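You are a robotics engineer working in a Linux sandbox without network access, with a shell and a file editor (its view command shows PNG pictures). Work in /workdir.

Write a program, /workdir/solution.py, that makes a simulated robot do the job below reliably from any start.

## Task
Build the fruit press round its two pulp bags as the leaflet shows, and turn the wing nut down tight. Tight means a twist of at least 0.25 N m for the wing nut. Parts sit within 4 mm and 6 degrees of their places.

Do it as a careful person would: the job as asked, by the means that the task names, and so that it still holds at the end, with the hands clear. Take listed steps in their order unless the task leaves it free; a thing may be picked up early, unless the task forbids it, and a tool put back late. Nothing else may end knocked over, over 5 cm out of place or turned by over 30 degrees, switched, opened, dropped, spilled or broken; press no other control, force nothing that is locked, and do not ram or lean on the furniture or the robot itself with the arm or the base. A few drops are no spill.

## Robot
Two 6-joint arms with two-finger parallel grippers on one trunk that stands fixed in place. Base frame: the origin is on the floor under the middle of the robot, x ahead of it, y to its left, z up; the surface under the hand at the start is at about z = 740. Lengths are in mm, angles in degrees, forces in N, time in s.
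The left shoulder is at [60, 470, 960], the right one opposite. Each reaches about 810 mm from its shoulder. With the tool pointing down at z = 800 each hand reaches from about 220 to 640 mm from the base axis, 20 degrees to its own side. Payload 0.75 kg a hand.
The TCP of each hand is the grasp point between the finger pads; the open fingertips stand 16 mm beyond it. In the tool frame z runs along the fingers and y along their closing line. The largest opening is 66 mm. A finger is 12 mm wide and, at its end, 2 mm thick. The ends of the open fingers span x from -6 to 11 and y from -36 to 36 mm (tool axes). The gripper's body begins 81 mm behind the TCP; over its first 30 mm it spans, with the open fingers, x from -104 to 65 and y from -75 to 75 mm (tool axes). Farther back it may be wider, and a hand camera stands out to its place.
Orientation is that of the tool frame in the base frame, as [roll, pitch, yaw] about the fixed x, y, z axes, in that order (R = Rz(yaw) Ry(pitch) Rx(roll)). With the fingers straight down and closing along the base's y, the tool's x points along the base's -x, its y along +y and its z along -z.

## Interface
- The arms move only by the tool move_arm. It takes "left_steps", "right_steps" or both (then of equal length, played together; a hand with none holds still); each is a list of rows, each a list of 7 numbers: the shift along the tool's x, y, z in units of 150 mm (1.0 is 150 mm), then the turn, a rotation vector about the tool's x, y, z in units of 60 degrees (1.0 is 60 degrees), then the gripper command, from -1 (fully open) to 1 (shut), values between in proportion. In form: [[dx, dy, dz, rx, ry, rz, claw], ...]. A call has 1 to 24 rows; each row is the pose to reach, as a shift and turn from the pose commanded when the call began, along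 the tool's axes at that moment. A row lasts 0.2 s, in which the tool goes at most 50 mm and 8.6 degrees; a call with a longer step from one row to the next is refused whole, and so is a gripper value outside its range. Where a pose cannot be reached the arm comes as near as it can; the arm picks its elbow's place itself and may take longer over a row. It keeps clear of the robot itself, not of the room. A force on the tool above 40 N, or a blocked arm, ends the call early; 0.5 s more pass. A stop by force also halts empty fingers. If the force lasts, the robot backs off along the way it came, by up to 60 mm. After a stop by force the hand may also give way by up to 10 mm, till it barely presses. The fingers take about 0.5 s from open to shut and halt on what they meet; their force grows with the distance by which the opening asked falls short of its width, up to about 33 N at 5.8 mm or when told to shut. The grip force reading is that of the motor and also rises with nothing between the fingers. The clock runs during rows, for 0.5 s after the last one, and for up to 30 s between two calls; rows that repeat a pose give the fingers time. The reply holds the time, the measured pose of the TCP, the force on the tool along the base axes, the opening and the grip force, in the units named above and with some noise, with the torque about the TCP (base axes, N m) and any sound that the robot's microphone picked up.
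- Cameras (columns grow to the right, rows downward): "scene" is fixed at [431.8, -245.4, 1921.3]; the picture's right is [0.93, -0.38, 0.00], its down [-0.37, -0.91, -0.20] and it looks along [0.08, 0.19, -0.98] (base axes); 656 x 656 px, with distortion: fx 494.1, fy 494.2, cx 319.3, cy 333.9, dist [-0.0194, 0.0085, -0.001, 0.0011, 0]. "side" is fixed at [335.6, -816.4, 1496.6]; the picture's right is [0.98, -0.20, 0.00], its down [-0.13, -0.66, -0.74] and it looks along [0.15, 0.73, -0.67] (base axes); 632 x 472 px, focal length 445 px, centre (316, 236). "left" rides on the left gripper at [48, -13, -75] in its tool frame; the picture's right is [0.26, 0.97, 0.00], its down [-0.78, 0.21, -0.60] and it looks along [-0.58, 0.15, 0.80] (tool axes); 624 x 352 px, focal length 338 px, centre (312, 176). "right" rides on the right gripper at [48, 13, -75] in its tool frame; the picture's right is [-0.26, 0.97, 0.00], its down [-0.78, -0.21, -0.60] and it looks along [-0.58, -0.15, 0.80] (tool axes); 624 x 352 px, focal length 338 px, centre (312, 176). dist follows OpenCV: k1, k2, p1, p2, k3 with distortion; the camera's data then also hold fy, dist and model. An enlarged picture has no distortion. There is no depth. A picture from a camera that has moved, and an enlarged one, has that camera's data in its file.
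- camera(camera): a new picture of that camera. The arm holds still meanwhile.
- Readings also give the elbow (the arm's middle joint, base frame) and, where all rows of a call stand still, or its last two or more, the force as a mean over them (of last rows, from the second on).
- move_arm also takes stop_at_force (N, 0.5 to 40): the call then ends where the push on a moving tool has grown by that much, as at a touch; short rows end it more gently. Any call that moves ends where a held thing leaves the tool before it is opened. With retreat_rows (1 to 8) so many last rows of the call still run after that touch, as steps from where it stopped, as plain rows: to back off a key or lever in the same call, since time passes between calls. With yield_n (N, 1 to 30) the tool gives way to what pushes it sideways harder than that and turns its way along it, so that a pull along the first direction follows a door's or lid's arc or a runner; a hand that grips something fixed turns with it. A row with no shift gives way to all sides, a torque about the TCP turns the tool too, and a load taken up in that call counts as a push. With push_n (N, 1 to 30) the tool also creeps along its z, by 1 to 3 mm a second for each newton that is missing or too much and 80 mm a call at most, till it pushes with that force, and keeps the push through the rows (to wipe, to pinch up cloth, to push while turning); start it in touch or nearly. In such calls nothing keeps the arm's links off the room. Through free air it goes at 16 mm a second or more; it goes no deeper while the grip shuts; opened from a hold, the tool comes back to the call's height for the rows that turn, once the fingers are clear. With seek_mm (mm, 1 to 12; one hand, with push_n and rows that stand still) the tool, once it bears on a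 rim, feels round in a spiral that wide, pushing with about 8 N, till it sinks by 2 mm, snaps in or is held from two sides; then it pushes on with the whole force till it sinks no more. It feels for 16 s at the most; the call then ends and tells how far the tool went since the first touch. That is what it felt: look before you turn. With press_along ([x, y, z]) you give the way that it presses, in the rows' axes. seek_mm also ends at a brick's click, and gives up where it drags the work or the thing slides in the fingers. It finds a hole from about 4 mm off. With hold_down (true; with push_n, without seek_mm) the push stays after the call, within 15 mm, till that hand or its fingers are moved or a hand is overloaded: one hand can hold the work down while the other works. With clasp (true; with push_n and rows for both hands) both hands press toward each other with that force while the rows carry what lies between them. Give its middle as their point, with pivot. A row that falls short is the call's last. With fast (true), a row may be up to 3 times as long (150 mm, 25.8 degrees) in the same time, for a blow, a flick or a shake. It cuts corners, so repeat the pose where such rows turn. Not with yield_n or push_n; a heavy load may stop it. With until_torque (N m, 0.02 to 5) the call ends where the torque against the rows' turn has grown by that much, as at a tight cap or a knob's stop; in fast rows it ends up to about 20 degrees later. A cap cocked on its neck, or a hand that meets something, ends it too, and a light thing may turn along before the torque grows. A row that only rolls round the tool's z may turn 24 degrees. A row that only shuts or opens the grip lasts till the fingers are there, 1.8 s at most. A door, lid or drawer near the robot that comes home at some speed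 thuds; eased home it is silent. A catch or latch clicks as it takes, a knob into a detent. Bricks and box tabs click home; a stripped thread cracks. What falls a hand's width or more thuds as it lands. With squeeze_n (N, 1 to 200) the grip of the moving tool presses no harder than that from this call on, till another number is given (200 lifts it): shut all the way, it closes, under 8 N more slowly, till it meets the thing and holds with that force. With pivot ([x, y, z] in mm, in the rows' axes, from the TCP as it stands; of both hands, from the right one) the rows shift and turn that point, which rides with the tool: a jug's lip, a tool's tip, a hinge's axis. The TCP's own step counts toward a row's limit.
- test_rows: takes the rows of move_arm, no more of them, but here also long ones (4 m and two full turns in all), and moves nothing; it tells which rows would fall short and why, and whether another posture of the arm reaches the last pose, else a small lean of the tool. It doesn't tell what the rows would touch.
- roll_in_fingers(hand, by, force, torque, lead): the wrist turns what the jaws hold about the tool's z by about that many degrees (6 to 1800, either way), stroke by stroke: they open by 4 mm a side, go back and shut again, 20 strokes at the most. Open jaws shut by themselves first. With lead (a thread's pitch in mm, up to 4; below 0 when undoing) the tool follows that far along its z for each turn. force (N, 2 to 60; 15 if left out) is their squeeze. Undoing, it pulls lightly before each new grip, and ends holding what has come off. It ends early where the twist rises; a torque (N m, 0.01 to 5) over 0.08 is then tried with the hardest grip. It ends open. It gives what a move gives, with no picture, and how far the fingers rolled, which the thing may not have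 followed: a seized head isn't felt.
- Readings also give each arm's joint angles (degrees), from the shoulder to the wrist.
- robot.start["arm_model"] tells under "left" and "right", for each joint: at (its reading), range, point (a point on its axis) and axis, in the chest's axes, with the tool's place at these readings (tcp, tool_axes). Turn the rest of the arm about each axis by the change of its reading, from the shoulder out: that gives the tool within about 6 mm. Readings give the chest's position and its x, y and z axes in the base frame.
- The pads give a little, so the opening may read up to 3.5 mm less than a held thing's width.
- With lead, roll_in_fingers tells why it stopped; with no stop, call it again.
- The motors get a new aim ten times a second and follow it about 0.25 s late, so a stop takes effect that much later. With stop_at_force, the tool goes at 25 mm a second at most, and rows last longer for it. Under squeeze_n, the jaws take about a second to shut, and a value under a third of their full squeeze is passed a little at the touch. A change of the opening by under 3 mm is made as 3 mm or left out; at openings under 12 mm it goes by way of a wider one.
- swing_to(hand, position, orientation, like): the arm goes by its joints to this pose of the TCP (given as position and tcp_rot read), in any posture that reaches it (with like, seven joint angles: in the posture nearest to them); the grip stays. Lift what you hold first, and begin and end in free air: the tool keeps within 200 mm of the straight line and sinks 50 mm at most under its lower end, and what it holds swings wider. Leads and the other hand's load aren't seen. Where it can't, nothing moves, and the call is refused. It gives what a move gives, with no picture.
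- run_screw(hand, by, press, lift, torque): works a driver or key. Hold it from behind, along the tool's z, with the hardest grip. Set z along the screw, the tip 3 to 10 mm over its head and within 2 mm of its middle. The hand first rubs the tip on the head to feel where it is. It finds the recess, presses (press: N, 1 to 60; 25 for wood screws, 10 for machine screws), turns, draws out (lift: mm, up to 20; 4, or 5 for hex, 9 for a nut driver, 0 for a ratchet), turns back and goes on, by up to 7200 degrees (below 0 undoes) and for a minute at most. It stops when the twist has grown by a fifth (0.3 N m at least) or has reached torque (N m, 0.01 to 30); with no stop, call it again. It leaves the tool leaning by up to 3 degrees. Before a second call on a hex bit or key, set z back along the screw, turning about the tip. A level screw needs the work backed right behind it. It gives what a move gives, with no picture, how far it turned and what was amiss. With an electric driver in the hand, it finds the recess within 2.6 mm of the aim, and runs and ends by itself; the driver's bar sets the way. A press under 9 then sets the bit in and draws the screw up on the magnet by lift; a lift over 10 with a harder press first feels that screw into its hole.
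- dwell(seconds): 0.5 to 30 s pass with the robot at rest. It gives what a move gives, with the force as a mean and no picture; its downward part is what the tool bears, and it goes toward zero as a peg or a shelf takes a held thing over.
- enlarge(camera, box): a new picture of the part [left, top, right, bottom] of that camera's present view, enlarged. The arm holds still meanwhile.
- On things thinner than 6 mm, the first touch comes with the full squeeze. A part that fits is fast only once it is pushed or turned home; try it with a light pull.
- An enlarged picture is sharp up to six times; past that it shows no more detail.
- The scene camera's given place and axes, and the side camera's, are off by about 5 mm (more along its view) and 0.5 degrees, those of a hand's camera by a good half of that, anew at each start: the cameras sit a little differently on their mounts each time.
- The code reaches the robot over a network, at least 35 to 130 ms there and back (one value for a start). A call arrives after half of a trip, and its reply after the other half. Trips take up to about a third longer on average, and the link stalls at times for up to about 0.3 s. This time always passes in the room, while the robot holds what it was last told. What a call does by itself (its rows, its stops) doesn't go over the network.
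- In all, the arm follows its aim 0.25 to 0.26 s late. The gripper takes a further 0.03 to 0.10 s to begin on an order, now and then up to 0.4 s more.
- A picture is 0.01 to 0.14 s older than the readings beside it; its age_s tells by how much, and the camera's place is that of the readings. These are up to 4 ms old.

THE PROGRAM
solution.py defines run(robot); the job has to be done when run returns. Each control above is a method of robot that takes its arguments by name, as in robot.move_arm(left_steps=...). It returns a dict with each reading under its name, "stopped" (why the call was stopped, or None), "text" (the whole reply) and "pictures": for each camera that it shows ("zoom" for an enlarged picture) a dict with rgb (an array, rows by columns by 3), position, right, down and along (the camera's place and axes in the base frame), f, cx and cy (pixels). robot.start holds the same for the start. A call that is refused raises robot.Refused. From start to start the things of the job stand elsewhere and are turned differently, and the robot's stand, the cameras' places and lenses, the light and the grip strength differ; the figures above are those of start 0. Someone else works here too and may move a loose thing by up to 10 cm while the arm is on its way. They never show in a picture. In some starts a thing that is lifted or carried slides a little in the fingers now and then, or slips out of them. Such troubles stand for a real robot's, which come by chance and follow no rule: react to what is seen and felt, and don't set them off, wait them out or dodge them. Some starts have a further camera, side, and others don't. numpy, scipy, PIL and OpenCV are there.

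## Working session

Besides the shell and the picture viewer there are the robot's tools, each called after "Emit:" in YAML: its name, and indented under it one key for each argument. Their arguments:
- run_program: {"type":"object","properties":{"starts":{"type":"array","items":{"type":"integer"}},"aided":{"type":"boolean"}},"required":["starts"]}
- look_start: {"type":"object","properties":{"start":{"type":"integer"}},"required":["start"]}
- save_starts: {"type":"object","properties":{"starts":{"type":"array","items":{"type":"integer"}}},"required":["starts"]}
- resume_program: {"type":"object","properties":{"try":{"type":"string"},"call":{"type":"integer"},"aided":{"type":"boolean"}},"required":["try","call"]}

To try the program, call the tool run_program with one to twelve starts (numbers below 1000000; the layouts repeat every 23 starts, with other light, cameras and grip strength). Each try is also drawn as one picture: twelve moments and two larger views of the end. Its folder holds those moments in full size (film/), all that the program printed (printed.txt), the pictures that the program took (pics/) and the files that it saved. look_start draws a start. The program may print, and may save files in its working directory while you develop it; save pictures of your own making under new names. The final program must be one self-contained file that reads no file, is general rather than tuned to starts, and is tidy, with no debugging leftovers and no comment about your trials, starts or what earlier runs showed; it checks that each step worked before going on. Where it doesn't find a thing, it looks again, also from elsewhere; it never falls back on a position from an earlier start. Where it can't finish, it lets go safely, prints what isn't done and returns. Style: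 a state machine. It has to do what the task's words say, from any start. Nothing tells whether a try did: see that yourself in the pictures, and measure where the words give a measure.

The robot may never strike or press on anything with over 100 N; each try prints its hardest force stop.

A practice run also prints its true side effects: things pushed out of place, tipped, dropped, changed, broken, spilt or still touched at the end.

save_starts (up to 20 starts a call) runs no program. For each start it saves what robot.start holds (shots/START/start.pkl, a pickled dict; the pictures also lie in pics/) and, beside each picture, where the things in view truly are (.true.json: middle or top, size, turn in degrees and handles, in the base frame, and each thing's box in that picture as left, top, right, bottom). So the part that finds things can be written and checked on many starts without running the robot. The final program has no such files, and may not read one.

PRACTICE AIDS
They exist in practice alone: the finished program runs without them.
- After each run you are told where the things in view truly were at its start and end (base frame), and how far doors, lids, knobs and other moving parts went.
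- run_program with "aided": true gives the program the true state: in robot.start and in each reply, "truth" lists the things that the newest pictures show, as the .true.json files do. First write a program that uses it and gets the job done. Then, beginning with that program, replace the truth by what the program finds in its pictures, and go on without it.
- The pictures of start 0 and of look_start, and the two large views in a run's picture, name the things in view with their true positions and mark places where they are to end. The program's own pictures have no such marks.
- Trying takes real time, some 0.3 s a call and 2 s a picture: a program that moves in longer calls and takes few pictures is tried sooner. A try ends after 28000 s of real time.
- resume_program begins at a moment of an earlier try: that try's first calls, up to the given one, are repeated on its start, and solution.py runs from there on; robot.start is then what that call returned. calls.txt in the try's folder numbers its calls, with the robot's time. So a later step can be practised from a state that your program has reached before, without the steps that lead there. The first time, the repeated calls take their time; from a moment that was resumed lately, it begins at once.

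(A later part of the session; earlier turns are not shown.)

```bash
cd /workdir; cat src/35_finder.py src/40_arm_model.py
```

```text
# ---------------------------------------------------------------- finding the parts

class Part:
    def __init__(self, kind, T, quality=1.0):
        self.kind, self.pose, self.quality = kind, T, quality

    @property
    def solids(self):
        return self.kind.solids.at(self.pose)

    @property
    def middle(self):
        return self.pose[:3, 3]

    @property
    def points(self):
        return apply(self.pose, np.vstack([self.kind.points, self.kind.edges.points]))


def bodies(parts):
    return Solids.union(part.solids for part in parts)


def on_bench(points):
    return (points[..., 0] > -262) & (points[..., 0] < 300) & (np.abs(points[..., 1]) < 590)


def fit_part(kind, T, views, cover, sigmas=(3, 3, 3, 5, 5, 4), coarse=(4, 3, 2)):
    views = [view for view in views if view.inside(view.project(T[:3, 3]), -60)]
    return Fit(kind.edges, T, views, shift(T[:3, 3]), spread(sigmas), cover, kind.core).solve(coarse, count=200, keep=2)


def tinted(part, views, cover):
    """The share of a part's faces that show its colour."""
    points, normals = apply(part.pose, part.kind.points), part.kind.normals @ part.pose[:3, :3].T
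    cover, matches = cover + part.solids.grown(-1), [[False]]
    for view in views:
        good = ((unit(view.eye - points) * normals).sum(1) > 0.3) & view.inside(view.project(points))
        good[good] = ~(view.cover + cover).hide(points[good], view.eye)
        matches.append(part.kind.matches(view, points[good]))
    return np.concatenate(matches).mean()


class Finder:
    """Explains the edges in an overhead view and some close views by parts, one after the other."""
    SURE, LIKELY = 0.57, 0.44

    def __init__(self, top, views, parts):
        self.top, self.views, self.parts = top, [top, *views], []
        self.solids = Solids()
        self.claimed = [np.zeros(view.size[::-1], np.uint8) for view in self.views]
        self.claim(LANDMARKS + TABLE_EDGES)
        for part in parts:
            self.accept(part)

    def claim(self, edges):
        for view, mask in zip(self.views, self.claimed):
            shown = edges[view.shown(edges, (STANDS + self.solids).grown(-1))]
            ends = view.project(shown.points[:, None] + shown.halves[:, None] * [[1], [-1]])
            cv2.polylines(mask, ends.round().astype(np.int32), False, 1, 3)

    def accept(self, part):
        self.parts.append(part)
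        self.solids += part.solids
        self.claim(part.kind.edges.at(part.pose))

    def oddness(self, kind, poses):
        """By how many mm a part would sink into the bench, or float over what it might lie on."""
        points = apply(poses, kind.outline)
        gap = BENCH.distance(points, 30).min(-1)
        return np.maximum(-gap - 1, 0) + 0.5 * np.maximum(np.minimum(gap, self.solids.distance(points, 30).min(-1)) - 1, 0)

    def guesses(self, kind, most):
        """Likely poses of a kind of part, the best first."""
        top, known, random = self.top, STANDS + self.solids, np.random.default_rng(0)
        turns = turn(Z, np.arange(0, 360 if len(kind.twins) == 2 else 180, 7.5))[:1 if kind is HOOP else None]
        edges = kind.edges[random.permutation(len(kind.edges))[:70]]
        results = []
        for order, rest in enumerate(kind.rests):
            if rest[2, 3] > MAT + 55:
                found = top.scan(kind.edges, turns @ rest, 4 * most, level=1, tile=64)
                scatter, heights = [2, 2, 0, 1, 1, 9], [0, -12]
            else:
                found = top.scan(kind.edges, turns @ rest, most, known)
                scatter, heights = [1.5, 1.5, 0, 7, 7, 3], [0, -12, 0, -5, 10, -12, -3, 24, 5, 16]
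            for T in found[on_bench(found[:, :3, 3])]:
                if kind.matches(top, apply(T, kind.points[::6])).mean() < 0.3:
                    continue
                ray = (top.eye - T[:3, 3]) / (top.eye - T[:3, 3])[2]
                change = random.normal(size=(80, 6)) * scatter * (random.random((80, 6)) < 0.45)
                change[:10] = 0
                change[:, :3] += np.outer(np.resize(heights, 80), ray)
                trials = shift(T[:3, 3]) @ motion(change) @ pose(T[:3, :3])
                views = [view for view in self.views if view is top or view.sees(T[:3, 3], PRESS)]
                support, count = np.sum([view.rate(edges, trials, 3, True) for view in views], axis=0)
                score = support / (count + 15) - 0.012 * self.oddness(kind, trials) - 0.01 * order
                results.append((score.max(), trials[score.argmax()]))
        return [T for _, T in sorted(results, key=lambda result: -result[0])]

    def judge(self, part):
        """How well a part explains edges that nothing else does; zero if it cannot be there."""
        cover = STANDS + self.solids
        if (FIXTURES + self.solids).distance(part.points, 0).clip(-6, -2).mean() < -2.25:
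            return 0.0
        if tinted(part, self.views, cover) < 0.55:
            return 0.0
        edges, support, count = part.kind.edges.at(part.pose), 0.0, 15.0
        for view, mask in zip(self.views, self.claimed):
            shown = edges[view.shown(edges, cover + part.kind.core.at(part.pose))]
            if len(shown):
                u, v = view.project(shown.points).round().astype(int).T
                weight = 1 - 0.9 * mask[v, u]
                support, count = support + weight @ view.probe(shown, 0.7)[2], count + weight.sum()
        return support / count - 0.01 * self.oddness(part.kind, part.pose)

    def find(self, kind, wanted):
        """Up to so many more parts of a kind."""
        before, doubtful = len(self.parts), []
        for T in self.guesses(kind, 12 + 3 * wanted):
            if len(self.parts) - before == wanted or len(doubtful) > 4 + wanted:
                break
            hidden = self.solids.grown(3).hide(apply(T, kind.points[::4]), self.top.eye).mean()
            if hidden > 0.75 or (FIXTURES.distance(apply(T, kind.points), 0) < -4).mean() > 0.3:
                continue
            part = Part(kind, fit_part(kind, T, self.views, STANDS + self.solids).pose)
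            part.quality = self.judge(part)
            (self.accept if part.quality > self.SURE else doubtful.append)(part)
        while doubtful and len(self.parts) - before < wanted:
            for part in doubtful:
                part.quality = self.judge(part)
            doubtful = sorted((part for part in doubtful if part.quality > self.LIKELY), key=lambda part: part.quality)
            if doubtful:
                self.accept(doubtful.pop())
        return self.parts[before:]


# ---------------------------------------------------------------- the arms' geometry

HANDS = ("left", "right")
SIDE = {"left": 1, "right": -1}
OTHER = {"left": "right", "right": "left"}
OFFSET, UPPER_ARM, FOREARM, HAND = 59.55, 300.0, 300.0, 199.75
LOWEST = np.array([-175, -103, 21, -177, -103, -177.0])
HIGHEST = np.array([175, 70, 177, 177, 125, 177.0])
PARKED = np.array([0, -60, 122, 0, 112, 0.0])
FULL_OPENING = 66.0
TRUNK = Solids.union([Solids.box((-250, 212), (-620, 620), (700, 866)),
                      *(Solids.prism(circle(100, 8) + (60, y), 830, 1010) for y in (-470, 470))])


def links(hand, q):
    """The frames of the six joints and of the tool, in the robot's base frame."""
    side = SIDE[hand]
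    T = shift((60, 470 * side, 960))
    frames = []
    for joint, (step, axis) in enumerate((((0, 0, 0), -side * Z), ((0, 0, 0), Y), ((OFFSET, 0, UPPER_ARM), Y),
                                          ((0, 0, 0), -side * X), ((FOREARM, 0, 0), Y), ((0, 0, 0), -side * X))):
        T = T @ pose(rot(np.multiply.outer(q[..., joint] - 90 * (joint == 2), axis)), step)
        frames.append(T)
    return frames + [T @ pose(rot(90 * Y), HAND * X)]


def forward(hand, q):
    return links(hand, q)[-1]


def axes(hand, frames):
    """The direction and a point of each joint's axis."""
    signs = (-SIDE[hand], 1, 1, -SIDE[hand], 1, -SIDE[hand])
    return (np.stack([s * T[..., :3, c] for T, s, c in zip(frames, signs, (2, 1, 1, 0, 1, 0))], -2),
            np.stack([T[..., :3, 3] for T in frames[:6]], -2))


def jacobian(hand, q):
    """Shift of the TCP and turn of the tool for one degree of each joint, along the base axes."""
    frames = links(hand, q)
    axis, point = axes(hand, frames)
    lever = np.radians(np.cross(axis, frames[-1][..., None, :3, 3] - point))
    return np.concatenate([lever, axis], -1).swapaxes(-1, -2)


def gravity(hand, q, load=0.0):
    """The torque (N m) of the links' weight and of a load (kg) at the TCP about each joint."""
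    frames = links(hand, q)
    axis, point = axes(hand, frames)
    torque = np.zeros(q.shape)
    for joint, mass, place in ((1, 0.79, (21, 0, 226)), (3, 0.73, (187, 0, 0)), (5, 0.96, (103, 0, 18)),
                               (5, load, (HAND, 0, 0))):
        lever = apply(frames[joint], np.array([place], float)) - point
        moment = lever[..., 0] * axis[..., 1] - lever[..., 1] * axis[..., 0]
        torque[..., :joint + 1] += 9.81e-3 * mass * moment[..., :joint + 1]
    return torque


def inverse(hand, T):
    """Both wrist postures (second last axis) for tool poses in the base frame; NaN beyond reach."""
    side = -SIDE[hand]
    wrist = T[..., :3, 3] - HAND * T[..., :3, 2] - (60, -470 * side, 960)
    span, upper = np.linalg.norm(wrist, axis=-1), np.hypot(OFFSET, UPPER_ARM)
    crook = np.arctan2(OFFSET, UPPER_ARM)
    waist = np.arctan2(wrist[..., 1], wrist[..., 0])
    with np.errstate(invalid="ignore"):
        shoulder = (np.arccos(wrist[..., 2] / span) - crook
                    - np.arccos((upper ** 2 + span ** 2 - FOREARM ** 2) / (2 * upper * span)))
        elbow = np.pi + crook - np.arccos((upper ** 2 + FOREARM ** 2 - span ** 2) / (2 * upper * FOREARM))
    forearm = (rot(np.multiply.outer(np.degrees(waist), Z))
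               @ rot(np.multiply.outer(np.degrees(shoulder + elbow) - 90, Y)))
    M = forearm.swapaxes(-1, -2) @ T[..., :3, :3] @ rot(-90 * Y)
    return np.degrees(np.stack([np.stack([
        side * waist, shoulder, elbow, side * np.arctan2(flip * M[..., 1, 0], -flip * M[..., 2, 0]),
        flip * np.arccos(np.clip(M[..., 0, 0], -1, 1)), side * np.arctan2(flip * M[..., 0, 1], flip * M[..., 0, 2]),
    ], -1) for flip in (1, -1)], -2))


def joints_near(hand, q, T):
    """The joint angles close to q that give the tool pose T (base frame)."""
    for _ in range(3):
        now, J = forward(hand, q), jacobian(hand, q)
        error = np.append(T[:3, 3] - now[:3, 3], twist(T @ inv(now))[3:])
        q = q + np.linalg.solve(J.T @ J + 0.002 * np.eye(6), J.T @ error)
    return q


class Calibration:
    """Where an arm truly is for its joint readings, learnt from the poses that its camera finds.

    The unknowns are the pose of the arm's base, an offset of each joint, how far the joints
    bend under weight, and the camera's seat on the hand.
    """
    SIGMAS = np.array([11, 11, 4, 0.5, 0.5, 0.9, 0.6, 0.6, 0.8, 3.5, 2.2, 4.5, 0.02, 0.03, 0.1, 0.1,
                       3, 3, 3, 0.35, 0.35, 0.35])
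    SCATTER = spread([0.35] * 3 + [0.08] * 3)

    def __init__(self, hand, mount):
        self.hand, self.base, self.given_mount = hand, np.eye(4), mount
        self.values = np.zeros(len(self.SIGMAS))
        self.covariance = spread(self.SIGMAS)
        self.sightings = []

    def placement(self, values):
        shoulder = shift((60, 470 * SIDE[self.hand], 960))
        return self.base @ shoulder @ motion(values[..., :6]) @ inv(shoulder)

    def bend(self, q, values):
        softness = np.zeros(values.shape[:-1] + (6,))
        softness[..., 1:5] = values[..., 12:16]
        return values[..., 6:12] + softness * (gravity(self.hand, q) - [0, 7, 4, 0, 0, 0])

    @property
    def mount(self):
        return self.given_mount @ motion(self.values[16:])

    def frames(self, q):
        placement = self.placement(self.values)
        return [placement @ T for T in links(self.hand, q + self.bend(q, self.values))]

    def tool(self, q):
        return self.frames(q)[-1]

    def joints(self, T):
        """The readings (two wrist postures) at which the tool has the world pose T; NaN where it cannot."""
        q = inverse(self.hand, inv(self.placement(self.values)) @ T)
        q = (q - self.bend(q, self.values) + 180) % 360 - 180
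        return np.where(((q > LOWEST) & (q < HIGHEST)).all(-1, keepdims=True), q, np.nan)

    def camera(self, q):
        """The camera's poses at the readings q, and how they change with each unknown."""
        values = self.values + 1e-3 * np.vstack([np.zeros(len(self.values)), np.eye(len(self.values))])[:, None]
        T = (self.placement(values) @ forward(self.hand, q + self.bend(q, values))
             @ self.given_mount @ motion(values[..., 16:]))
        return T[0], twist(inv(T[0]) @ T[1:]).transpose(1, 2, 0) / 1e-3

    def expect(self, q):
        """The camera's pose at the readings q, with its covariance."""
        T, J = self.camera(q[None])
        return T[0], J[0] @ self.covariance @ J[0].T + self.SCATTER

    def learn(self, q, T, information):
        weight = information @ np.linalg.inv(np.eye(6) + self.SCATTER @ information)
        self.sightings = self.sightings[:10] + self.sightings[10:][-40:] + [(q, T, weight)]
        readings, found, weights = map(np.array, zip(*self.sightings))
        prior = np.linalg.inv(spread(self.SIGMAS))
        for step in range(3):
            T, J = self.camera(readings)
            error = twist(inv(T) @ found)[..., None]
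            misfit = error.swapaxes(1, 2) @ weights @ error
            weighted = J.swapaxes(1, 2) @ weights / (1 + misfit * (step > 0) / 20)
            self.covariance = np.linalg.inv((weighted @ J).sum(0) + prior)
            self.values = self.values + self.covariance @ ((weighted @ error).sum(0)[:, 0] - prior @ self.values)


# ---------------------------------------------------------------- the hands' shape

# The outline of a finger: for each z, from and to which x it goes and its outer face beyond the pad's.
FINGER = np.array([(16, 0.5, 10.5, 2), (0, -6, 11.5, 9), (-35, -19, 17, 23), (-62, -27, 28, 26), (-78, -20, 22, 26)])
FINGER_SLANT = 0.085
PAD = np.array([5.5, 0, 11])


def finger_points(zs, across):
    """Points on the inner and outer face of the finger on the +y side, with the jaws shut."""
    low, high, outer = (np.interp(-zs, -FINGER[:, 0], FINGER[:, i]) for i in (1, 2, 3))
    return np.array([(x, y, z) for z, a, b, o in zip(zs, low, high, outer)
                     for x in np.linspace(a, b, across) for y in (FINGER_SLANT * (16 - z), o)])


FINGER_SOLID = Solids.union(Solids.hull(finger_points(FINGER[i:i + 2, 0], 2)) for i in range(len(FINGER) - 1))
HAND_SOLID = Solids.union([Solids.box((-33, 30), (-75, 75), (-106, -78)), Solids.box((-104, -33), (-22, 22), (-130, -85)),
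                           Solids.box((-36, 30), (-38, 38), (-215, -106)), Solids.box((25, 65), (-25, 25), (-92, -69))])
FOREARM_SOLID = Solids.box((0, FOREARM + 20), (-32, 32), (-32, 32))
UPPER_ARM_SOLID = Solids.box((-40, 80), (-45, 45), (-60, UPPER_ARM + 30))


def finger_solids(opening):
    finger = FINGER_SOLID.at(shift(opening / 2 * Y))
    return finger + finger.at(np.diag([1.0, -1, 1, 1]))


def fill_hand():
    """Balls that fill a gripper with a margin: x, y, z, radius and the side of the jaw that they ride on."""
    dots = np.vstack([finger_points(np.array([16, 10, 3, -5.0]), 2), finger_points(np.array([-14, -24, -34.0]), 3),
                      finger_points(np.array([-46, -58, -70.0]), 4)])
    balls = [(x, side * y, z, 0.5 + 0.05 * (16 - z), side) for x, y, z in dots for side in (1, -1)]
    balls += [(x, y, -92, 21, 0) for x in (-17, 14) for y in np.linspace(-63, 63, 7)]
    balls += [(x, y, z, 22, 0) for x, z in ((-89, -99), (-92, -117), (-70, -107)) for y in (-9, 9)]
    balls += [(53, y, -80, 18, 0) for y in (-13, 13)]
    return np.array(balls + [(-45, 0, -116, 22, 0), (-5, 0, -120, 33, 0), (0, 0, -155, 47, 0), (0, 0, -195, 41, 0)])


HAND_BALLS = fill_hand()
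FOREARM_BALLS = np.array([(x, 0, 0, 38) for x in range(0, 281, 40)], float)


def hand_points(tools, opening):
    """The middles of a gripper's balls, for tool poses and openings."""
    return apply(tools, HAND_BALLS[:, :3] + np.multiply.outer(opening / 2, np.outer(HAND_BALLS[:, 4], Y)))
```

```bash
cd /workdir; cat src/45_arm.py src/55_leaflet.py src/60_cell.py
```

```text
# ---------------------------------------------------------------- driving an arm

def read_pose(reply, hand):
    return pose(Rotation.from_euler("xyz", reply[f"{hand}_tcp_rot"], degrees=True).as_matrix(), reply[f"{hand}_position"])


def roll_pitch_yaw(T):
    yaw = np.degrees(np.arctan2(T[1, 0], T[0, 0]))
    R = rot(-yaw * Z) @ T[:3, :3]
    return [*np.degrees([np.arctan2(-R[1, 2], R[1, 1]), np.arctan2(-R[2, 0], R[0, 0])]).tolist(), float(yaw)]


class Slack:
    """How far the soft joints come to rest from their aim: they sag under weight and stick within a band.

    A Kalman filter for each joint follows an offset and the width of that band.
    """
    SAG = np.array([0, 0.135, 0.11, 0.2, 0.1, 0.2])
    SOFTNESS = np.degrees(1 / np.array([65, 120, 150, 20, 60, 15]))
    NOISE = np.array([0.07, 0.14, 0.22, 0.14, 0.2, 0.25])
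    DRIFT = np.array([0.0003, 0.002, 0.002, 0.001, 0.001, 0.001])

    def __init__(self, hand):
        self.hand, self.weight = hand, 0.0
        self.state = np.column_stack([np.zeros(6), [0.12, 0.85, 0.35, 0.33, 0.33, 0.2]])
        self.covariance = np.array([spread([sigma, sigma]) for sigma in self.NOISE])

    def carry(self, weight):
        self.covariance[:, 0, 0] += (self.SOFTNESS * [0, 2, 1, 0.3, 0.5, 0.1] * (weight - self.weight)) ** 2
        self.weight = weight

    def ways(self, change):
        return np.clip(change / self.NOISE, -1, 1)

    def lag(self, q, change):
        """Reading minus aim, at the end of a change of the joints."""
        own = gravity(self.hand, q)
        sag = self.SAG * own + self.SOFTNESS * (gravity(self.hand, q, self.weight) - own)
        return sag + self.state[:, 0] - self.state[:, 1] * self.ways(change)

    def learn(self, aim, q, change, travel):
        self.covariance[:, 0, 0] += np.minimum(self.DRIFT * travel, self.NOISE) ** 2 + (0.25 * self.NOISE) ** 2
        row = np.column_stack([np.ones(6), -self.ways(change)])
        gain = (self.covariance @ row[..., None])[..., 0]
        variance = (gain * row).sum(1) + self.NOISE ** 2
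        moved = np.abs(change) > self.NOISE
        self.state += gain * (moved * (q - aim - self.lag(q, change)) / variance)[:, None]
        self.covariance -= gain[:, :, None] * gain[:, None] * (moved / variance)[:, None, None]


class Arm:
    """One arm with its gripper and camera. What it holds is load, a Part whose pose is in the tool frame."""

    def __init__(self, robot, hand):
        self.robot, self.hand = robot, hand
        self.aim = read_pose(robot.start, hand)
        self.calibration = Calibration(hand, inv(self.aim) @ camera_pose(robot.start["pictures"][hand]))
        self.slack, self.claw, self.load, self.width = Slack(hand), -1.0, None, 0.0
        self.sample = View.of(robot.start["pictures"][hand], np.eye(4))
        self.read(robot.start)

    def read(self, reply):
        rough = np.delete(reply[f"{self.hand}_joint angles"], 2)
        self.q = joints_near(self.hand, rough, read_pose(reply, self.hand))
        self.opening = reply[f"{self.hand}_opening"]
        self.force, self.moment = np.array(reply[f"{self.hand}_contact_force"]), np.array(reply[f"{self.hand}_moment"])

    def call(self, control, **arguments):
        try:
            reply = control(**arguments)
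        except self.robot.Refused as refusal:
            raise Trouble(f"the {self.hand} arm refused a move: {refusal}")
        self.read(reply)
        if reply["stopped"]:
            self.aim = forward(self.hand, self.q)
            raise Trouble(f"the {self.hand} arm stopped: {reply['stopped']}")

    @property
    def tool(self):
        return self.calibration.tool(self.q)

    @property
    def held(self):
        """The load where it is in the world."""
        return Part(self.load.kind, self.tool @ self.load.pose)

    def hold(self, load):
        self.load = load
        self.slack.carry(load.kind.weight if load else 0.0)

    def solids(self, q=None, opening=None):
        """The arm's bodies, without its load."""
        frames = self.calibration.frames(self.q if q is None else q)
        hand = finger_solids(self.opening if opening is None else opening) + HAND_SOLID
        return hand.at(frames[6]) + FOREARM_SOLID.at(frames[2]) + UPPER_ARM_SOLID.at(frames[1])

    def room(self, q, obstacles, most=30.0):
        """How far the hand, its load and the forearm are from the obstacles at the readings q."""
        frames = self.calibration.frames(q)
        points = [hand_points(frames[6], self.opening), apply(frames[2], FOREARM_BALLS[:, :3])]
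        radii = [HAND_BALLS[:, 3], FOREARM_BALLS[:, 3]]
        if self.load:
            points.append(apply(frames[6] @ self.load.pose, self.load.kind.dots))
            radii.append(np.zeros(len(self.load.kind.dots)))
        return obstacles.gap(np.concatenate(points, -2), np.concatenate(radii), most).min(-1)

    def joints(self, T, near):
        """The readings for a tool pose, in the wrist posture of the readings near."""
        both = self.calibration.joints(T)
        apart = np.nan_to_num(np.abs(both - near).max(-1), nan=np.inf)
        if apart.min() > 90:
            raise Trouble(f"a pose is out of the {self.hand} arm's reach")
        return both[apart.argmin()]

    def swing(self, q):
        """Goes to the readings q by the joints, in halves where the tool would sweep far or sink."""
        way = forward(self.hand, np.linspace(self.q, q, 9))[:, :3, 3]
        if (np.linalg.norm(way - np.linspace(way[0], way[-1], 9), axis=1).max() > 150
                or way[:, 2].min() < way[[0, -1], 2].min() - 30):
            self.swing((self.q + q) / 2)
            return self.swing(q)
        aim = q - self.slack.lag(q, q - self.q)
        T = forward(self.hand, aim)
        self.call(self.robot.swing_to, hand=self.hand, position=T[:3, 3].tolist(), orientation=roll_pitch_yaw(T),
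                  like=np.insert(aim, 2, 0).tolist())
        self.aim = T

    def play(self, aims, **options):
        for first in range(0, len(aims), 24):
            steps = twist(inv(self.aim) @ aims[first:first + 24]) / [150, 150, 150, 60, 60, 60]
            rows = np.c_[steps, np.full(len(steps), self.claw)].tolist()
            self.call(self.robot.move_arm, **{f"{self.hand}_steps": rows}, **options)
            self.aim = aims[first:first + 24][-1]

    def glide(self, *tools, pace=14.0, free=True):
        """Moves the tool on straight lines through world poses, by pace mm a row. Free: it touches nothing."""
        path, changes, here = [self.q], [], self.tool
        for T in tools:
            step, first = twist(inv(here) @ T), len(path) - 1
            count = int(max(np.linalg.norm(step[:3]) / pace, np.linalg.norm(step[3:]) / 4)) + 1
            for stop in between(here, T, np.arange(1, count + 1) / count):
                path.append(self.joints(stop, path[-1]))
                changes.append(path[-1] - path[max(first, len(path) - 1 - int(20 / pace + 1))])
            here = T
        aims = path[1:] - self.slack.lag(np.array(path[1:]), np.array(changes))
        self.play(forward(self.hand, np.vstack([aims, aims[-1]])))
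        if free:
            self.slack.learn(aims[-1], self.q, changes[-1], np.abs(path[-1] - path[0]).sum())

    def miss(self, T, point):
        """Where a point (tool frame) is, from where it would be with the tool at T."""
        return (self.tool - T)[:3] @ np.append(point, 1)

    def settle(self, T, point, tolerance, tries=4):
        """Aims at T again until a point (tool frame) is near enough; height counts less."""
        for _ in range(tries):
            if np.linalg.norm(self.miss(T, point) * [1, 1, 0.4]) < tolerance:
                break
            self.glide(T)

    def set_jaws(self, opening, squeeze=200):
        self.claw = float(np.clip(1 - 2 * opening / FULL_OPENING, -1, 1))
        self.play(np.array([self.aim] * 2), squeeze_n=squeeze)

    def sight(self, tool, opening, part, cover):
        """How many stretches of a part's edges the camera would see with the tool at a pose."""
        self.sample.T, self.sample.cover = tool @ self.calibration.mount, finger_solids(opening).grown(2).at(tool)
        return self.sample.shown(part.kind.edges.at(part.pose), cover + part.kind.core.at(part.pose)).sum()

    def picture(self, cover=Solids()):
        """A view from the hand's camera, placed by the calibration."""
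        picture = self.robot.camera(camera=self.hand)["pictures"][self.hand]
        self.q = joints_near(self.hand, self.q, camera_pose(picture) @ inv(self.calibration.given_mount))
        view = View.of(picture, np.eye(4))
        view.q, view.opening, view.others = self.q, self.opening, cover
        return self.place(view)

    def place(self, view):
        """Gives one of this arm's views the pose that the calibration expects."""
        view.T, view.doubt = self.calibration.expect(view.q)
        view.cover = finger_solids(view.opening).grown(2).at(self.calibration.tool(view.q)) + view.others
        return view

    def calibrate(self, view, cover):
        """Learns from the fixed things in one of this arm's views; tells whether it showed them clearly."""
        fit = locate_camera(self.place(view), cover)
        if fit:
            self.calibration.learn(view.q, view.T, fit.information)
            view.cover = finger_solids(view.opening).grown(2).at(view.T @ inv(self.calibration.mount)) + view.others
        return fit is not None


# ---------------------------------------------------------------- the leaflet

def about_spindle(angle, radius, height):
    return turn(Z, angle) @ shift((radius, 0, height))


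SLOT_RADIUS = 59.6
LEAFLET = [
    Job(SLEEVE, about_spindle(0, 0, 859), 163, [(3, 0), (25, -1.5), (50, -4)], 0.8),
    *(Job(STAVE, about_spindle(angle, SLOT_RADIUS, 855), 24, [(2, 0), (10, -1), (14, -3)], 0.6)
      for angle in (18, -18, 54, -54, 90, -90, 126, -126, 162, -162)),
    Job(HOOP, about_spindle(0, 0, 910), 14, [(0, 0)], 0.8),
    *(Job(BAG, about_spindle(angle, 31.4, 862), 101, [(28, 0), (36, -1), (48, -3)], 1.0) for angle in (0, 180)),
    *(Job(BOARD, about_spindle(angle, 30.6, 916), 15, [(1, 0), (5, -1), (9, -2)], 1.0) for angle in (90, -90)),
    *(Job(BLOCK, about_spindle(angle, 21.5, 939), 2, [(0, 0)], 1.0) for angle in (0, 180)),
    Job(PLATE, about_spindle(0, 0, 957), 31, [(0, 0), (6, -1)], 0.8),
    Job(NUT, about_spindle(0, 0, 992), 3, [(0, 0)], 0.6),
]


# ---------------------------------------------------------------- the bench as the robot knows it

# Where the left camera looks at the bench from, and at what (base frame); the right one mirrors it.
LOOKOUTS = np.array([
    [(400, 170, 1090), (540, 20, 800)], [(500, 270, 1050), (540, 50, 790)], [(300, 120, 1030), (470, 40, 780)],
    [(400, 290, 1050), (370, 100, 755)], [(330, 260, 1050), (400, 420, 755)], [(470, 330, 1050), (610, 450, 755)],
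    [(540, 400, 1030), (630, 220, 755)]], float)
UNKNOWN = Solids.box((-300, 400), (-620, 620), (TABLE, 890))


class Cell:
    """The two arms, the scene camera, and the parts that lie loose or are built in."""

    def __init__(self, robot):
        self.robot, self.arms = robot, [Arm(robot, hand) for hand in HANDS]
        self.loose, self.built, self.scene, self.stands = [], [], None, STANDS

    def other(self, arm):
        return self.arms[arm is self.arms[0]]

    def obstacles(self, but=None):
        return self.stands + bodies(part for part in self.loose + self.built if part is not but)

    # Moving

    def go(self, arm, q, extra=Solids()):
        """Swings an arm to the readings q, clear of everything; tells whether there was a way."""
        other = self.other(arm)
        extra = extra + other.solids() + (other.held.solids if other.load else Solids())
        stops = route(arm, q, self.obstacles() + GROUND + extra)
        for stop in stops or []:
            arm.swing(stop)
        return stops is not None

    def park(self, arm, extra=Solids()):
        if np.abs(arm.q - PARKED).max() > 4 and not self.go(arm, PARKED, extra):
            raise Trouble(f"the {arm.hand} arm has no way back")

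    def travel(self, arm, q, later=(), extra=Solids()):
        """Swings an arm to the readings q; parks the other if it is in the way of this or of later postures."""
        other = self.other(arm)
        if arm.room(np.array([q, *later]), other.solids()).min() < 25 or not self.go(arm, q, extra):
            self.park(other, extra)
            if not self.go(arm, q, extra):
                raise Trouble(f"the {arm.hand} arm finds no way to its work")

    # Looking

    def zoom(self, point, half, cover=Solids()):
        """An enlarged view from the scene camera that reaches half mm to each side of a point."""
        whole = self.robot.start["pictures"]["scene"]
        local = apply(inv(self.scene), point[None])[0] / [1, 1, whole["f"]]
        half, size = half / local[2], np.array(whole["rgb"].shape[1::-1])
        middle = np.clip(local[:2] / local[2] + (whole["cx"], whole["cy"]), half, size - half)
        picture = self.robot.enlarge(camera="scene", box=[*map(float, middle - half), *map(float, middle + half)])
        view = View.of(picture["pictures"]["zoom"], self.scene, cover)
        view.doubt = spread([0.6, 0.6, 1.5, 0.03, 0.03, 0.1])
        return view

    def find_press(self):
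        """Clears the view and sets up the world frame."""
        for arm in self.arms:
            arm.swing(PARKED)
        height, width = self.robot.start["pictures"]["scene"]["rgb"].shape[:2]
        picture = self.robot.enlarge(camera="scene", box=[0, 0, width, height])["pictures"]["zoom"]
        base = find_kit(picture)
        self.scene, self.stands = base @ camera_pose(picture), STANDS + TRUNK.at(base)
        for arm in self.arms:
            arm.calibration.base = base

    def overhead(self):
        tiles = [self.zoom(np.array([x, y, MAT]), 205) for y in (-420, -140, 140, 420) for x in (-130, 120)]
        top = View.overhead(tiles, (-300, 290), (-640, 640))
        before, top.doubt = top.T, spread([12, 12, 8, 0.5, 0.5, 0.6])
        if not locate_camera(top, bodies(self.built)):
            raise Trouble("the scene camera does not show the press clearly")
        self.scene = top.T @ inv(before) @ self.scene
        return top

    def look_round(self, arm, offset):
        """Views of the arm's half of the bench; each calibrates the arm further."""
        views, missed = [], []
        near = np.array(list(itertools.product((0, -35, -70), (0, 35, -35), (0, -30))), float)
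        for eye, target in apply(arm.calibration.base, (LOOKOUTS + [offset, 0 * offset]) * [1, SIDE[arm.hand], 1]):
            q = viewpoint(arm, eye + near, target, lambda place: -np.linalg.norm(place - eye) / 25, self.obstacles() + UNKNOWN)
            if q is not None and self.go(arm, q, UNKNOWN):
                arm.glide(arm.calibration.tool(q) @ shift(4 * Z))
                views.append(arm.picture())
                missed += [views[-1]] * (not arm.calibrate(views[-1], bodies(self.built)))
        self.park(arm, UNKNOWN)
        for view in missed:
            arm.calibrate(view, bodies(self.built))
        if len(arm.calibration.sightings) < 3:
            raise Trouble(f"the {arm.hand} camera does not show the press clearly")
        return views

    def survey(self, offset):
        """Finds all the loose parts anew; offset shifts the places that the hands look from."""
        for arm in self.arms:
            self.park(arm)
        top = self.overhead()
        views = [view for arm in self.arms for view in self.look_round(arm, offset)]
        finder = Finder(top, views, self.built)
        self.loose = [part for kind in KINDS
                      for part in finder.find(kind, kind.count - sum(part.kind is kind for part in self.built))]

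    def watch(self, arm, points, cover, keep_off):
        """Brings an arm's camera to where it sees most of some points, well clear of keep_off."""
        target, elevations = points.mean(0), np.radians([25, 40, 55, 70])
        ways = (AROUND[:, None] * np.cos(elevations)[:, None] + np.outer(np.sin(elevations), Z)).reshape(-1, 3)

        def worth(eye):
            return (12 * (1 - cover.hide(points, eye).mean()) - np.linalg.norm(eye - target) / 40
                    - 4 * abs(unit(eye - target)[2] - 0.7))

        q = viewpoint(arm, target + np.vstack([200 * ways, 260 * ways, 330 * ways]), target, worth, self.obstacles() + keep_off)
        if q is not None:
            arm.set_jaws(FULL_OPENING)
            if self.go(arm, q):
                arm.glide(arm.calibration.tool(q) @ shift(3 * Z))

    def press_views(self, part):
        """Views of a part at the press from all cameras that face it, placed by the fixed things in them."""
        cover, views = bodies(self.built + [part]), []
        for arm in self.arms:
            camera = arm.tool @ arm.calibration.mount
            if angle_between(camera[:3, 2], part.middle - camera[:3, 3]) < 60 and arm.q[1] > PARKED[1] + 5:
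                views.append(arm.picture(self.other(arm).solids()))
                arm.calibrate(views[-1], cover)
        robot = Solids.union(arm.solids() for arm in self.arms).grown(2)
        if robot.hide(apply(part.pose, part.kind.outline), self.scene[:3, 3]).mean() < 0.85:
            views.append(self.zoom((part.middle + RING * Z) / 2, 125, robot))
            locate_camera(views[-1], cover)
        return views

    def measure(self, part, views, frame, sigmas, cover, coarse=(4, 3, 2)):
        """The part as the views show it; beforehand it is known to within sigmas along a frame's axes."""
        kind = part.kind
        fit = Fit(kind.edges, part.pose, views, frame, spread(sigmas), cover, kind.core).solve(coarse, count=240, keep=3)
        return Part(kind, fit.pose, fit.quality)
```

```bash
cd /workdir; cat src/50_planner.py
```

```text
# ---------------------------------------------------------------- planning moves

STAND_OFF, LET_GO, PASSING = 5.0, 2.5, 5.0
LIFT = np.array([0, -1.0, 0, 0, 0, 0])
AROUND = heading(np.arange(0, 360, 18))


def comfort(q):
    """Zero for an easy posture, less near a straight elbow or wrist or a joint's end, -inf for none."""
    elbow, wrist = q[..., 2], np.abs(q[..., 4])
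    spare = np.minimum(q - LOWEST, HIGHEST - q).min(-1)
    strain = np.maximum(45 - elbow, 0) / 7 + np.maximum(30 - wrist, 0) / 5 + np.maximum(15 - spare, 0) / 5
    return np.where((spare > 5) & (wrist > 12), -strain, -np.inf)


def postures(arm, tools):
    """The joint angles along short tool paths (path, stop) in both wrist postures, and each path's comfort."""
    q = arm.calibration.joints(tools)
    return q, np.where((np.abs(np.diff(q, axis=1)) > 50).any((1, 3)), -np.inf, comfort(q).min(1))


def hand_room(tools, openings, obstacles, most=5.0):
    """How far a gripper is from the obstacles; its fingertips may brush the ground."""
    points = hand_points(tools, openings)
    ground = GROUND.gap(points, HAND_BALLS[:, 3], most).min(-1)
    return np.minimum(obstacles.gap(points, HAND_BALLS[:, 3], most).min(-1), 4 + 2 * ground)


def appraise(arm, tools, openings, obstacles):
    """A score for each short tool path (path, stop), with the joint angles at its first stop."""
    q, ease = postures(arm, tools)
    ease = ease - 0.002 * np.abs(np.nan_to_num(q[:, 0] - arm.q)).max(-1)
    openings, room = np.broadcast_to(openings, tools.shape[:2]), np.where(np.isfinite(ease).any(1), 5.0, 0.0)
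    for stop in range(tools.shape[1]):
        live = room > 0
        room[live] = np.minimum(room[live], hand_room(tools[live, stop], openings[live, stop], obstacles))
    return np.where(room > 0, ease.max(1) + room, -np.inf), q[np.arange(len(q)), 0, ease.argmax(1)]


def ranked(scores, most):
    """The indices of the best finite scores."""
    order = np.argsort(-scores)[:most]
    return order[np.isfinite(scores[order])]


class Way:
    """A way out of a tight spot: two shifts from it, and the joint angles at the spot and after each shift."""

    def __init__(self, shifts, q, score):
        self.shifts, self.q, self.score = shifts, q, score

    def outward(self, tool):
        return shift(self.shifts) @ tool


def way_out(arm, tool, q, opening, obstacles, liked, load=None):
    """The roomiest Way from a tool pose, in one of the liked directions if they are free; None if there is none."""
    posture, obstacles = int(q[4] < 0), obstacles + GROUND
    points, radii = hand_points(tool, opening), HAND_BALLS[:, 3]
    if load:
        points = np.vstack([points, apply(tool @ load.pose, load.kind.dots)])
        radii = np.append(radii, np.zeros(len(load.kind.dots)))
    sunk = np.minimum(obstacles.gap(points, radii, 0), 0)
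    first_choice = [[35 * way, 70 * way] for way in unit(liked)]
    others = [[50 * way, 115 * way] for way in unit([*liked, *(AROUND[::2] + 3 * Z)])]
    others += [[35 * way, 70 * way] for way in unit([*(AROUND + 0.3 * Z), *(AROUND + 1.3 * Z)])]
    others += [[far * way + 2 * Z, (far + 10) * way + 56 * Z] for far in (28, 65) for way in AROUND]
    for shifts in (np.array(first_choice), np.array(others)):
        first, last = shifts[:, :1], shifts[:, 1:]
        stops = np.hstack([first * [[0.15], [0.4], [0.7], [1]], first + (last - first) * [[0.3], [0.65], [1]]])
        angles, ease = postures(arm, shift(np.hstack([0 * first, stops])) @ tool)
        live = np.nonzero(np.isfinite(ease[:, posture]))[0]
        for stop in (1, 3):
            live = live[(obstacles.gap(points + stops[live, stop, None], radii, 0) - sunk).min(-1) > -1]
        gaps = (obstacles.gap(points + stops[live][:, :, None], radii, 25) - sunk).min(-1)
        wanted = 1 + 0.3 * np.linalg.norm(stops[live], axis=2)
        scores = 4 * (np.minimum(gaps / wanted, 1).mean(1) - 1) + 0.3 * ease[live, posture] - 0.2 * live / len(shifts)
        for i in ranked(np.where((gaps.min(1) > -1) & (gaps[:, -1] > 12), scores, -np.inf), 1):
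            return Way(shifts[live[i]], angles[live[i], [0, 4, 7], posture], scores[i])
    return None


def passable(arm, corners, obstacles):
    """Whether the arm stays clear between postures; near the ends it may be as close as it is there."""
    q = np.vstack([np.linspace(a, b, int(np.abs(b - a).max() / 3) + 2) for a, b in zip(corners, corners[1:])])
    room = arm.room(q, obstacles)
    gone = np.append(0, np.cumsum(np.abs(np.diff(q, axis=0)) @ [8, 8, 6, 2, 3, 1]))
    needed = [end - 2 + 0.08 * np.maximum(far - 150, 0) for end, far in ((room[0], gone), (room[-1], gone[-1] - gone))]
    return (room >= np.minimum(26, np.minimum(*needed))).all() and ((q > LOWEST) & (q < HIGHEST)).all()


def clearings(arm, q, obstacles):
    """Postures near q, with more room, that the arm reaches without coming closer to anything."""
    steps = np.random.default_rng(0).normal(size=(90, 6)) * [7, 6, 9, 9, 9, 9] + 9 * LIFT
    room = arm.room(q + steps[:, None] * np.linspace(0, 1, 6)[:, None], obstacles, 60)
    return q + steps[ranked(np.where(room.min(1) > np.minimum(room[:, 0] - 2, 26), room.mean(1), -np.inf), 4)]


def route(arm, goal, obstacles):
    """Postures through which the arm can swing to the readings goal; None if none are found."""
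    start, middle, random = arm.q, (arm.q + goal) / 2, np.random.default_rng(0)

    def detours():
        yield []
        yield from ([q + up * LIFT] for up in (8, 16, 28) for q in (start, goal, middle))
        yield from ([start + a * LIFT, goal + b * LIFT] for a, b in ((8, 8), (16, 16), (6, 20), (20, 6), (28, 28)))
        ends = list(itertools.product(clearings(arm, start, obstacles), clearings(arm, goal, obstacles)))
        yield from ends
        for scatter in (0, 1, 1, 1):
            yield from ([a, middle + 25 * LIFT + scatter * random.normal(size=6) * [18, 12, 18, 25, 25, 25], b] for a, b in ends)

    return next(([*vias, goal] for vias in detours() if passable(arm, [start, *vias, goal], obstacles)), None)


def viewpoint(arm, eyes, target, worth, obstacles):
    """The readings for the best place of the arm's camera to look at a target; worth rates the eyes."""
    along = unit(target - eyes)
    right = unit(np.cross(along, Z + 0.01 * X))
    cameras = pose(np.stack([right, np.cross(along, right), along], -1), eyes)
    q = arm.calibration.joints(cameras[:, None] @ turn(Z, np.arange(0, 360, 20)) @ inv(arm.calibration.mount))
    scores = comfort(q) - 0.01 * np.abs(np.nan_to_num(q - arm.q)).max(-1) - 2 * (q[..., 2] < 36)
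    for eye, usable in enumerate(np.isfinite(scores).any((1, 2))):
        scores[eye] += worth(eyes[eye]) if usable else 0
    best = q.reshape(-1, 6)[ranked(scores.ravel(), 400)]
    for some in np.array_split(best, 10):
        for q in some[arm.room(some, obstacles + GROUND) > 24]:
            return q
    return None


# ---------------------------------------------------------------- planning grasps

class Grasps:
    """The tool's poses in a part's frame that take hold of it: poses[twin, grasp], with widths and merits."""

    def __init__(self, kind):
        rows = [(pose(np.column_stack([np.cross(axis, np.roll(axis, 1)), axis, np.roll(axis, 1)]), middle)
                 @ turn(Y, lean) @ turn(Z, flip) @ shift(-PAD - shallow * Z), width, merit - shallow / 2)
                for axis, middle, width, merit in kind.pinches
                for lean in range(0, 360, 10) for flip in (0, 180) for shallow in (0, 3)]
        poses, widths, merits = map(np.array, zip(*rows))
        key = np.einsum("tgij,ij->tg", kind.twins[:, None] @ poses, np.sqrt(np.arange(2, 18)).reshape(4, 4)).min(0)
        keep = np.isin(np.arange(len(key)), np.unique(key.round(4), return_index=True)[1])
        keep &= kind.solids.gap(hand_points(poses, widths + 2 * STAND_OFF), HAND_BALLS[:, 3], 1).min(1) > 0
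        keep &= kind.solids.distance(hand_points(poses, widths), 1).min(1) > -1.5
        self.poses, self.widths, self.merits = kind.twins[:, None] @ poses[keep], widths[keep], merits[keep]

    @staticmethod
    @functools.cache
    def of(kind):
        return Grasps(kind)


class Job:
    """A place for a part. entry: how high above it the part is still free. drops: the heights above it
    at which the part may be let go, with their merits. play: how far off it may be aimed."""

    def __init__(self, kind, goal, entry, drops, play):
        self.kind, self.goal, self.entry, self.drops, self.play = kind, goal, entry, drops, play

    @property
    def poised(self):
        return self.entry + 4

    def appraise(self, arm, goals, grasps, widths, drop, obstacles):
        """Scores and joint angles for setting the part to goals with grasps, letting go at the height drop."""
        heights = [drop, self.poised, (drop + self.poised) / 2][:2 + (self.poised - drop > 40)]
        tools = shift(np.outer(heights, Z)) @ (goals @ grasps)[:, None]
        openings = np.reshape(widths, (-1, 1)) + 2 * LET_GO * (np.arange(len(heights)) == 0)
        return appraise(arm, tools, openings, obstacles)

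    def values(self, arm, obstacles):
        """How good each of the kind's grasps is for this job."""
        grasps = Grasps.of(self.kind)
        twins, count = grasps.poses.shape[:2]
        values = np.full(twins * count, -np.inf)
        for drop, merit in self.drops:
            left = values < merit + 3
            scores = self.appraise(arm, self.goal, grasps.poses.reshape(-1, 4, 4)[left],
                                   np.tile(grasps.widths, twins)[left], drop, obstacles)[0]
            values[left] = np.maximum(values[left], scores + merit)
        return values.reshape(twins, count).max(0) + grasps.merits


class Taking:
    """How an arm takes a part: the tool in the part's frame as it comes (approach) and once the jaws have
    squared the part (grasp), the opening before and the width after, and the way in."""

    def __init__(self, arm, part, approach, grasp, opening, width, q, score):
        self.arm, self.part, self.approach, self.grasp = arm, part, approach, grasp
        self.opening, self.width, self.q, self.score = opening, width, q, score
        self.way = None

    @property
    def tool(self):
        return self.part.pose @ self.approach

    def find_way(self, obstacles):
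        self.way = way_out(self.arm, self.tool, self.q, self.opening, obstacles + self.part.solids, backward(self.tool))
        return self.way is not None and max(self.arm.sight(tool, self.opening, self.part, obstacles)
                                            for tool in self.way.outward(self.tool)) >= 10


class Putting:
    """How an arm sets a part down: the goal, the height of letting go, and the ways in and out."""

    def __init__(self, goal, drop, way_in, way_back, score):
        self.goal, self.drop, self.way_in, self.way_back, self.score = goal, drop, way_in, way_back, score


def backward(tool):
    """The directions in which open fingers best come and go; the first keeps the work in the camera's view."""
    return [0.35 * tool[:3, 0] - tool[:3, 2], -tool[:3, 2], Z]


def plan_putting(arm, load, width, job, obstacles):
    """The best Putting for a load as it is held; None if there is none."""
    goals, options = job.goal @ load.kind.twins, []
    for drop, merit in job.drops:
        scores, q = job.appraise(arm, goals, inv(load.pose), width, drop, obstacles)
        options += [(scores[i] + merit, goals[i], drop, q[i]) for i in ranked(scores, 3)]
    for score, goal, drop, q in sorted(options, key=lambda option: -option[0])[:5]:
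        low, high = shift([drop * Z, job.poised * Z]) @ goal @ inv(load.pose)
        way_in = way_out(arm, high, q, width, obstacles, [Z], load)
        way_back = way_in and way_out(arm, low, q, width + 2 * LET_GO, obstacles + load.kind.solids.at(goal), backward(low))
        if way_back:
            return Putting(goal, drop, way_in, way_back, score + way_in.score)
    return None


def plan_passing(giver, load, width, taker, values, obstacles):
    """Where a giver holds its load for the taker (readings), and the taker's Taking; None if there is no way."""
    grasps = Grasps.of(load.kind)
    twin, index = np.nonzero(np.broadcast_to(values > values.max() - 6, grasps.poses.shape[:2]))
    tools, openings = load.pose @ grasps.poses[twin, index], grasps.widths[index] + 2 * STAND_OFF
    hand, room = finger_solids(width + 2 * STAND_OFF) + HAND_SOLID, np.full(len(tools), 8.0)
    for back, away in ((0, 0), (25, 0), (0, 25), (60, 0), (0, 60)):
        live = room > 2
        points = hand_points(shift(away * Z) @ tools[live] @ shift(-back * Z), openings[live])
        room[live] = np.minimum(room[live], hand.gap(points, HAND_BALLS[:, 3], 8).min(1))
    worth = np.where(room > 2, values[index] + 0.6 * room - 2 * tools[:, 2, 2], -np.inf)

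    spots = apply(giver.calibration.base, np.array(list(itertools.product((330, 380), (-70, 0, 70), (920, 1000)))))
    turns = (turn(Z, -SIDE[giver.hand] * np.arange(-20, 141, 20))[:, None, None]
             @ turn(Y, np.arange(60, 181, 20))[:, None] @ turn(Z, np.arange(0, 360, 30))).reshape(-1, 4, 4)
    holds = shift(np.resize(spots, (len(turns) + 1, 3))[np.random.default_rng(0).permutation(len(turns))]) @ turns
    holds = holds @ shift(-load.middle)
    q_giver, ease = postures(giver, holds[:, None] @ shift([0 * Z, -60 * Z]))
    ease = ease - 0.006 * np.abs(np.nan_to_num(q_giver[:, 0] - giver.q)).max(-1)
    good = ranked(ease.max(1), len(holds))
    good = good[(hand_room(holds[good], width, obstacles, 25) > 24)
                & (obstacles.distance(apply(holds[good] @ load.pose, load.kind.outline), 30).min(1) > 25)]
    holds, q_giver, ease = holds[good], q_giver[good, 0, ease[good].argmax(1)], ease[good].max(1)

    for i in ranked(worth, 40)[::4]:
        scores, q_taker = appraise(taker, holds[:, None] @ tools[i] @ shift([0 * Z, -60 * Z]), openings[i], obstacles.grown(15))
        scores = scores + ease - 0.002 * holds[:, 2, 3]
        for k in ranked(scores, 3):
            grasp = grasps.poses[twin[i], index[i]]
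            taking = Taking(taker, Part(load.kind, holds[k] @ load.pose), grasp, grasp, openings[i],
                            grasps.widths[index[i]], q_taker[k], values[index[i]])
            if taking.find_way(obstacles + giver.solids(q_giver[k], width)):
                return q_giver[k], taking
    return None


def pinned(part, obstacles):
    """Whether something lies on a part or stands over it."""
    points = apply(part.pose, part.kind.dots)
    sunk = np.minimum(obstacles.distance(points, 0), 0)
    return (obstacles.distance(points + 9 * Z, 0) - sunk).min() < -2


def pick_options(arm, part, obstacles, yaw, lean, stand_off):
    """For each grasp of a part, the best way to come at it: score, tool pose, twin, opening and joint angles.

    The hand comes turned about the vertical by yaw, and leaning toward its shoulder by lean.
    """
    grasps, skew = Grasps.of(part.kind), np.hypot(yaw, lean)
    tools = part.pose @ grasps.poses
    if skew:
        outward = part.middle - arm.calibration.frames(arm.q)[0][:3, 3]
        pinches = tools @ shift(PAD)
        pinches[..., :3, :3] = rot(lean * unit(np.cross(outward, Z))) @ rot(yaw * Z) @ pinches[..., :3, :3]
        tools, obstacles = pinches @ shift(-PAD), obstacles + part.solids
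    openings = np.minimum(grasps.widths + 2 * stand_off + 0.5 * skew, FULL_OPENING)
    scores, q = appraise(arm, tools.reshape(-1, 1, 4, 4) @ shift([0 * Z, -25 * Z]),
                         np.tile(openings, len(tools))[:, None], obstacles)
    best = scores.reshape(tools.shape[:2]).argmax(0), np.arange(len(openings))
    return (scores.reshape(tools.shape[:2])[best] - 0.12 * abs(yaw) - 0.2 * lean, tools[best], grasps.poses[best],
            openings, q.reshape(tools.shape[:2] + (6,))[best])


SQUARE = [(0, 0, STAND_OFF)]
ASKEW = [(0, 0, 3)] + [(yaw, lean, 3) for yaw in (0, -13, 13, -26, 26) for lean in (0, 12, 24) if yaw or lean]


def plan_picking(arms, parts, job, values, surroundings, styles):
    """The best Taking of one of the parts that lets the job be done, if need be by way of the other hand.

    values[arm] rates the grasps for the job; surroundings(part) gives the obstacles without that part.
    """
    grasps, options = Grasps.of(job.kind), []
    for part, (arm, other), style in itertools.product(parts, (arms, arms[::-1]), styles):
        if np.linalg.norm(part.middle - arm.calibration.frames(arm.q)[0][:3, 3]) > 830:
            continue
        obstacles = surroundings(part)
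        scores, tools, squared, openings, q = pick_options(arm, part, obstacles, *style)
        scores = scores + 3 * min(part.quality, 0.7) - 10 * pinned(part, obstacles)
        for taker, total in ((None, scores + values[arm]), (other, scores + grasps.merits + values[other].max() - PASSING)):
            options += [(Taking(arm, part, inv(part.pose) @ tools[i], squared[i], openings[i], grasps.widths[i], q[i],
                                total[i]), taker) for i in ranked(total, 18)[::3]]
    for taking, taker in sorted(options, key=lambda option: -option[0].score)[:30]:
        arm, obstacles, load = taking.arm, surroundings(taking.part), Part(job.kind, inv(taking.grasp))
        if (taking.find_way(obstacles)
                and way_out(arm, taking.tool, taking.q, taking.width, obstacles, [Z], Part(job.kind, inv(taking.approach)))
                and (plan_passing(arm, load, taking.width, taker, values[taker], obstacles) if taker
                     else plan_putting(arm, load, taking.width, job, obstacles))):
            taking.passed = taker is not None
            return taking
    return None
```

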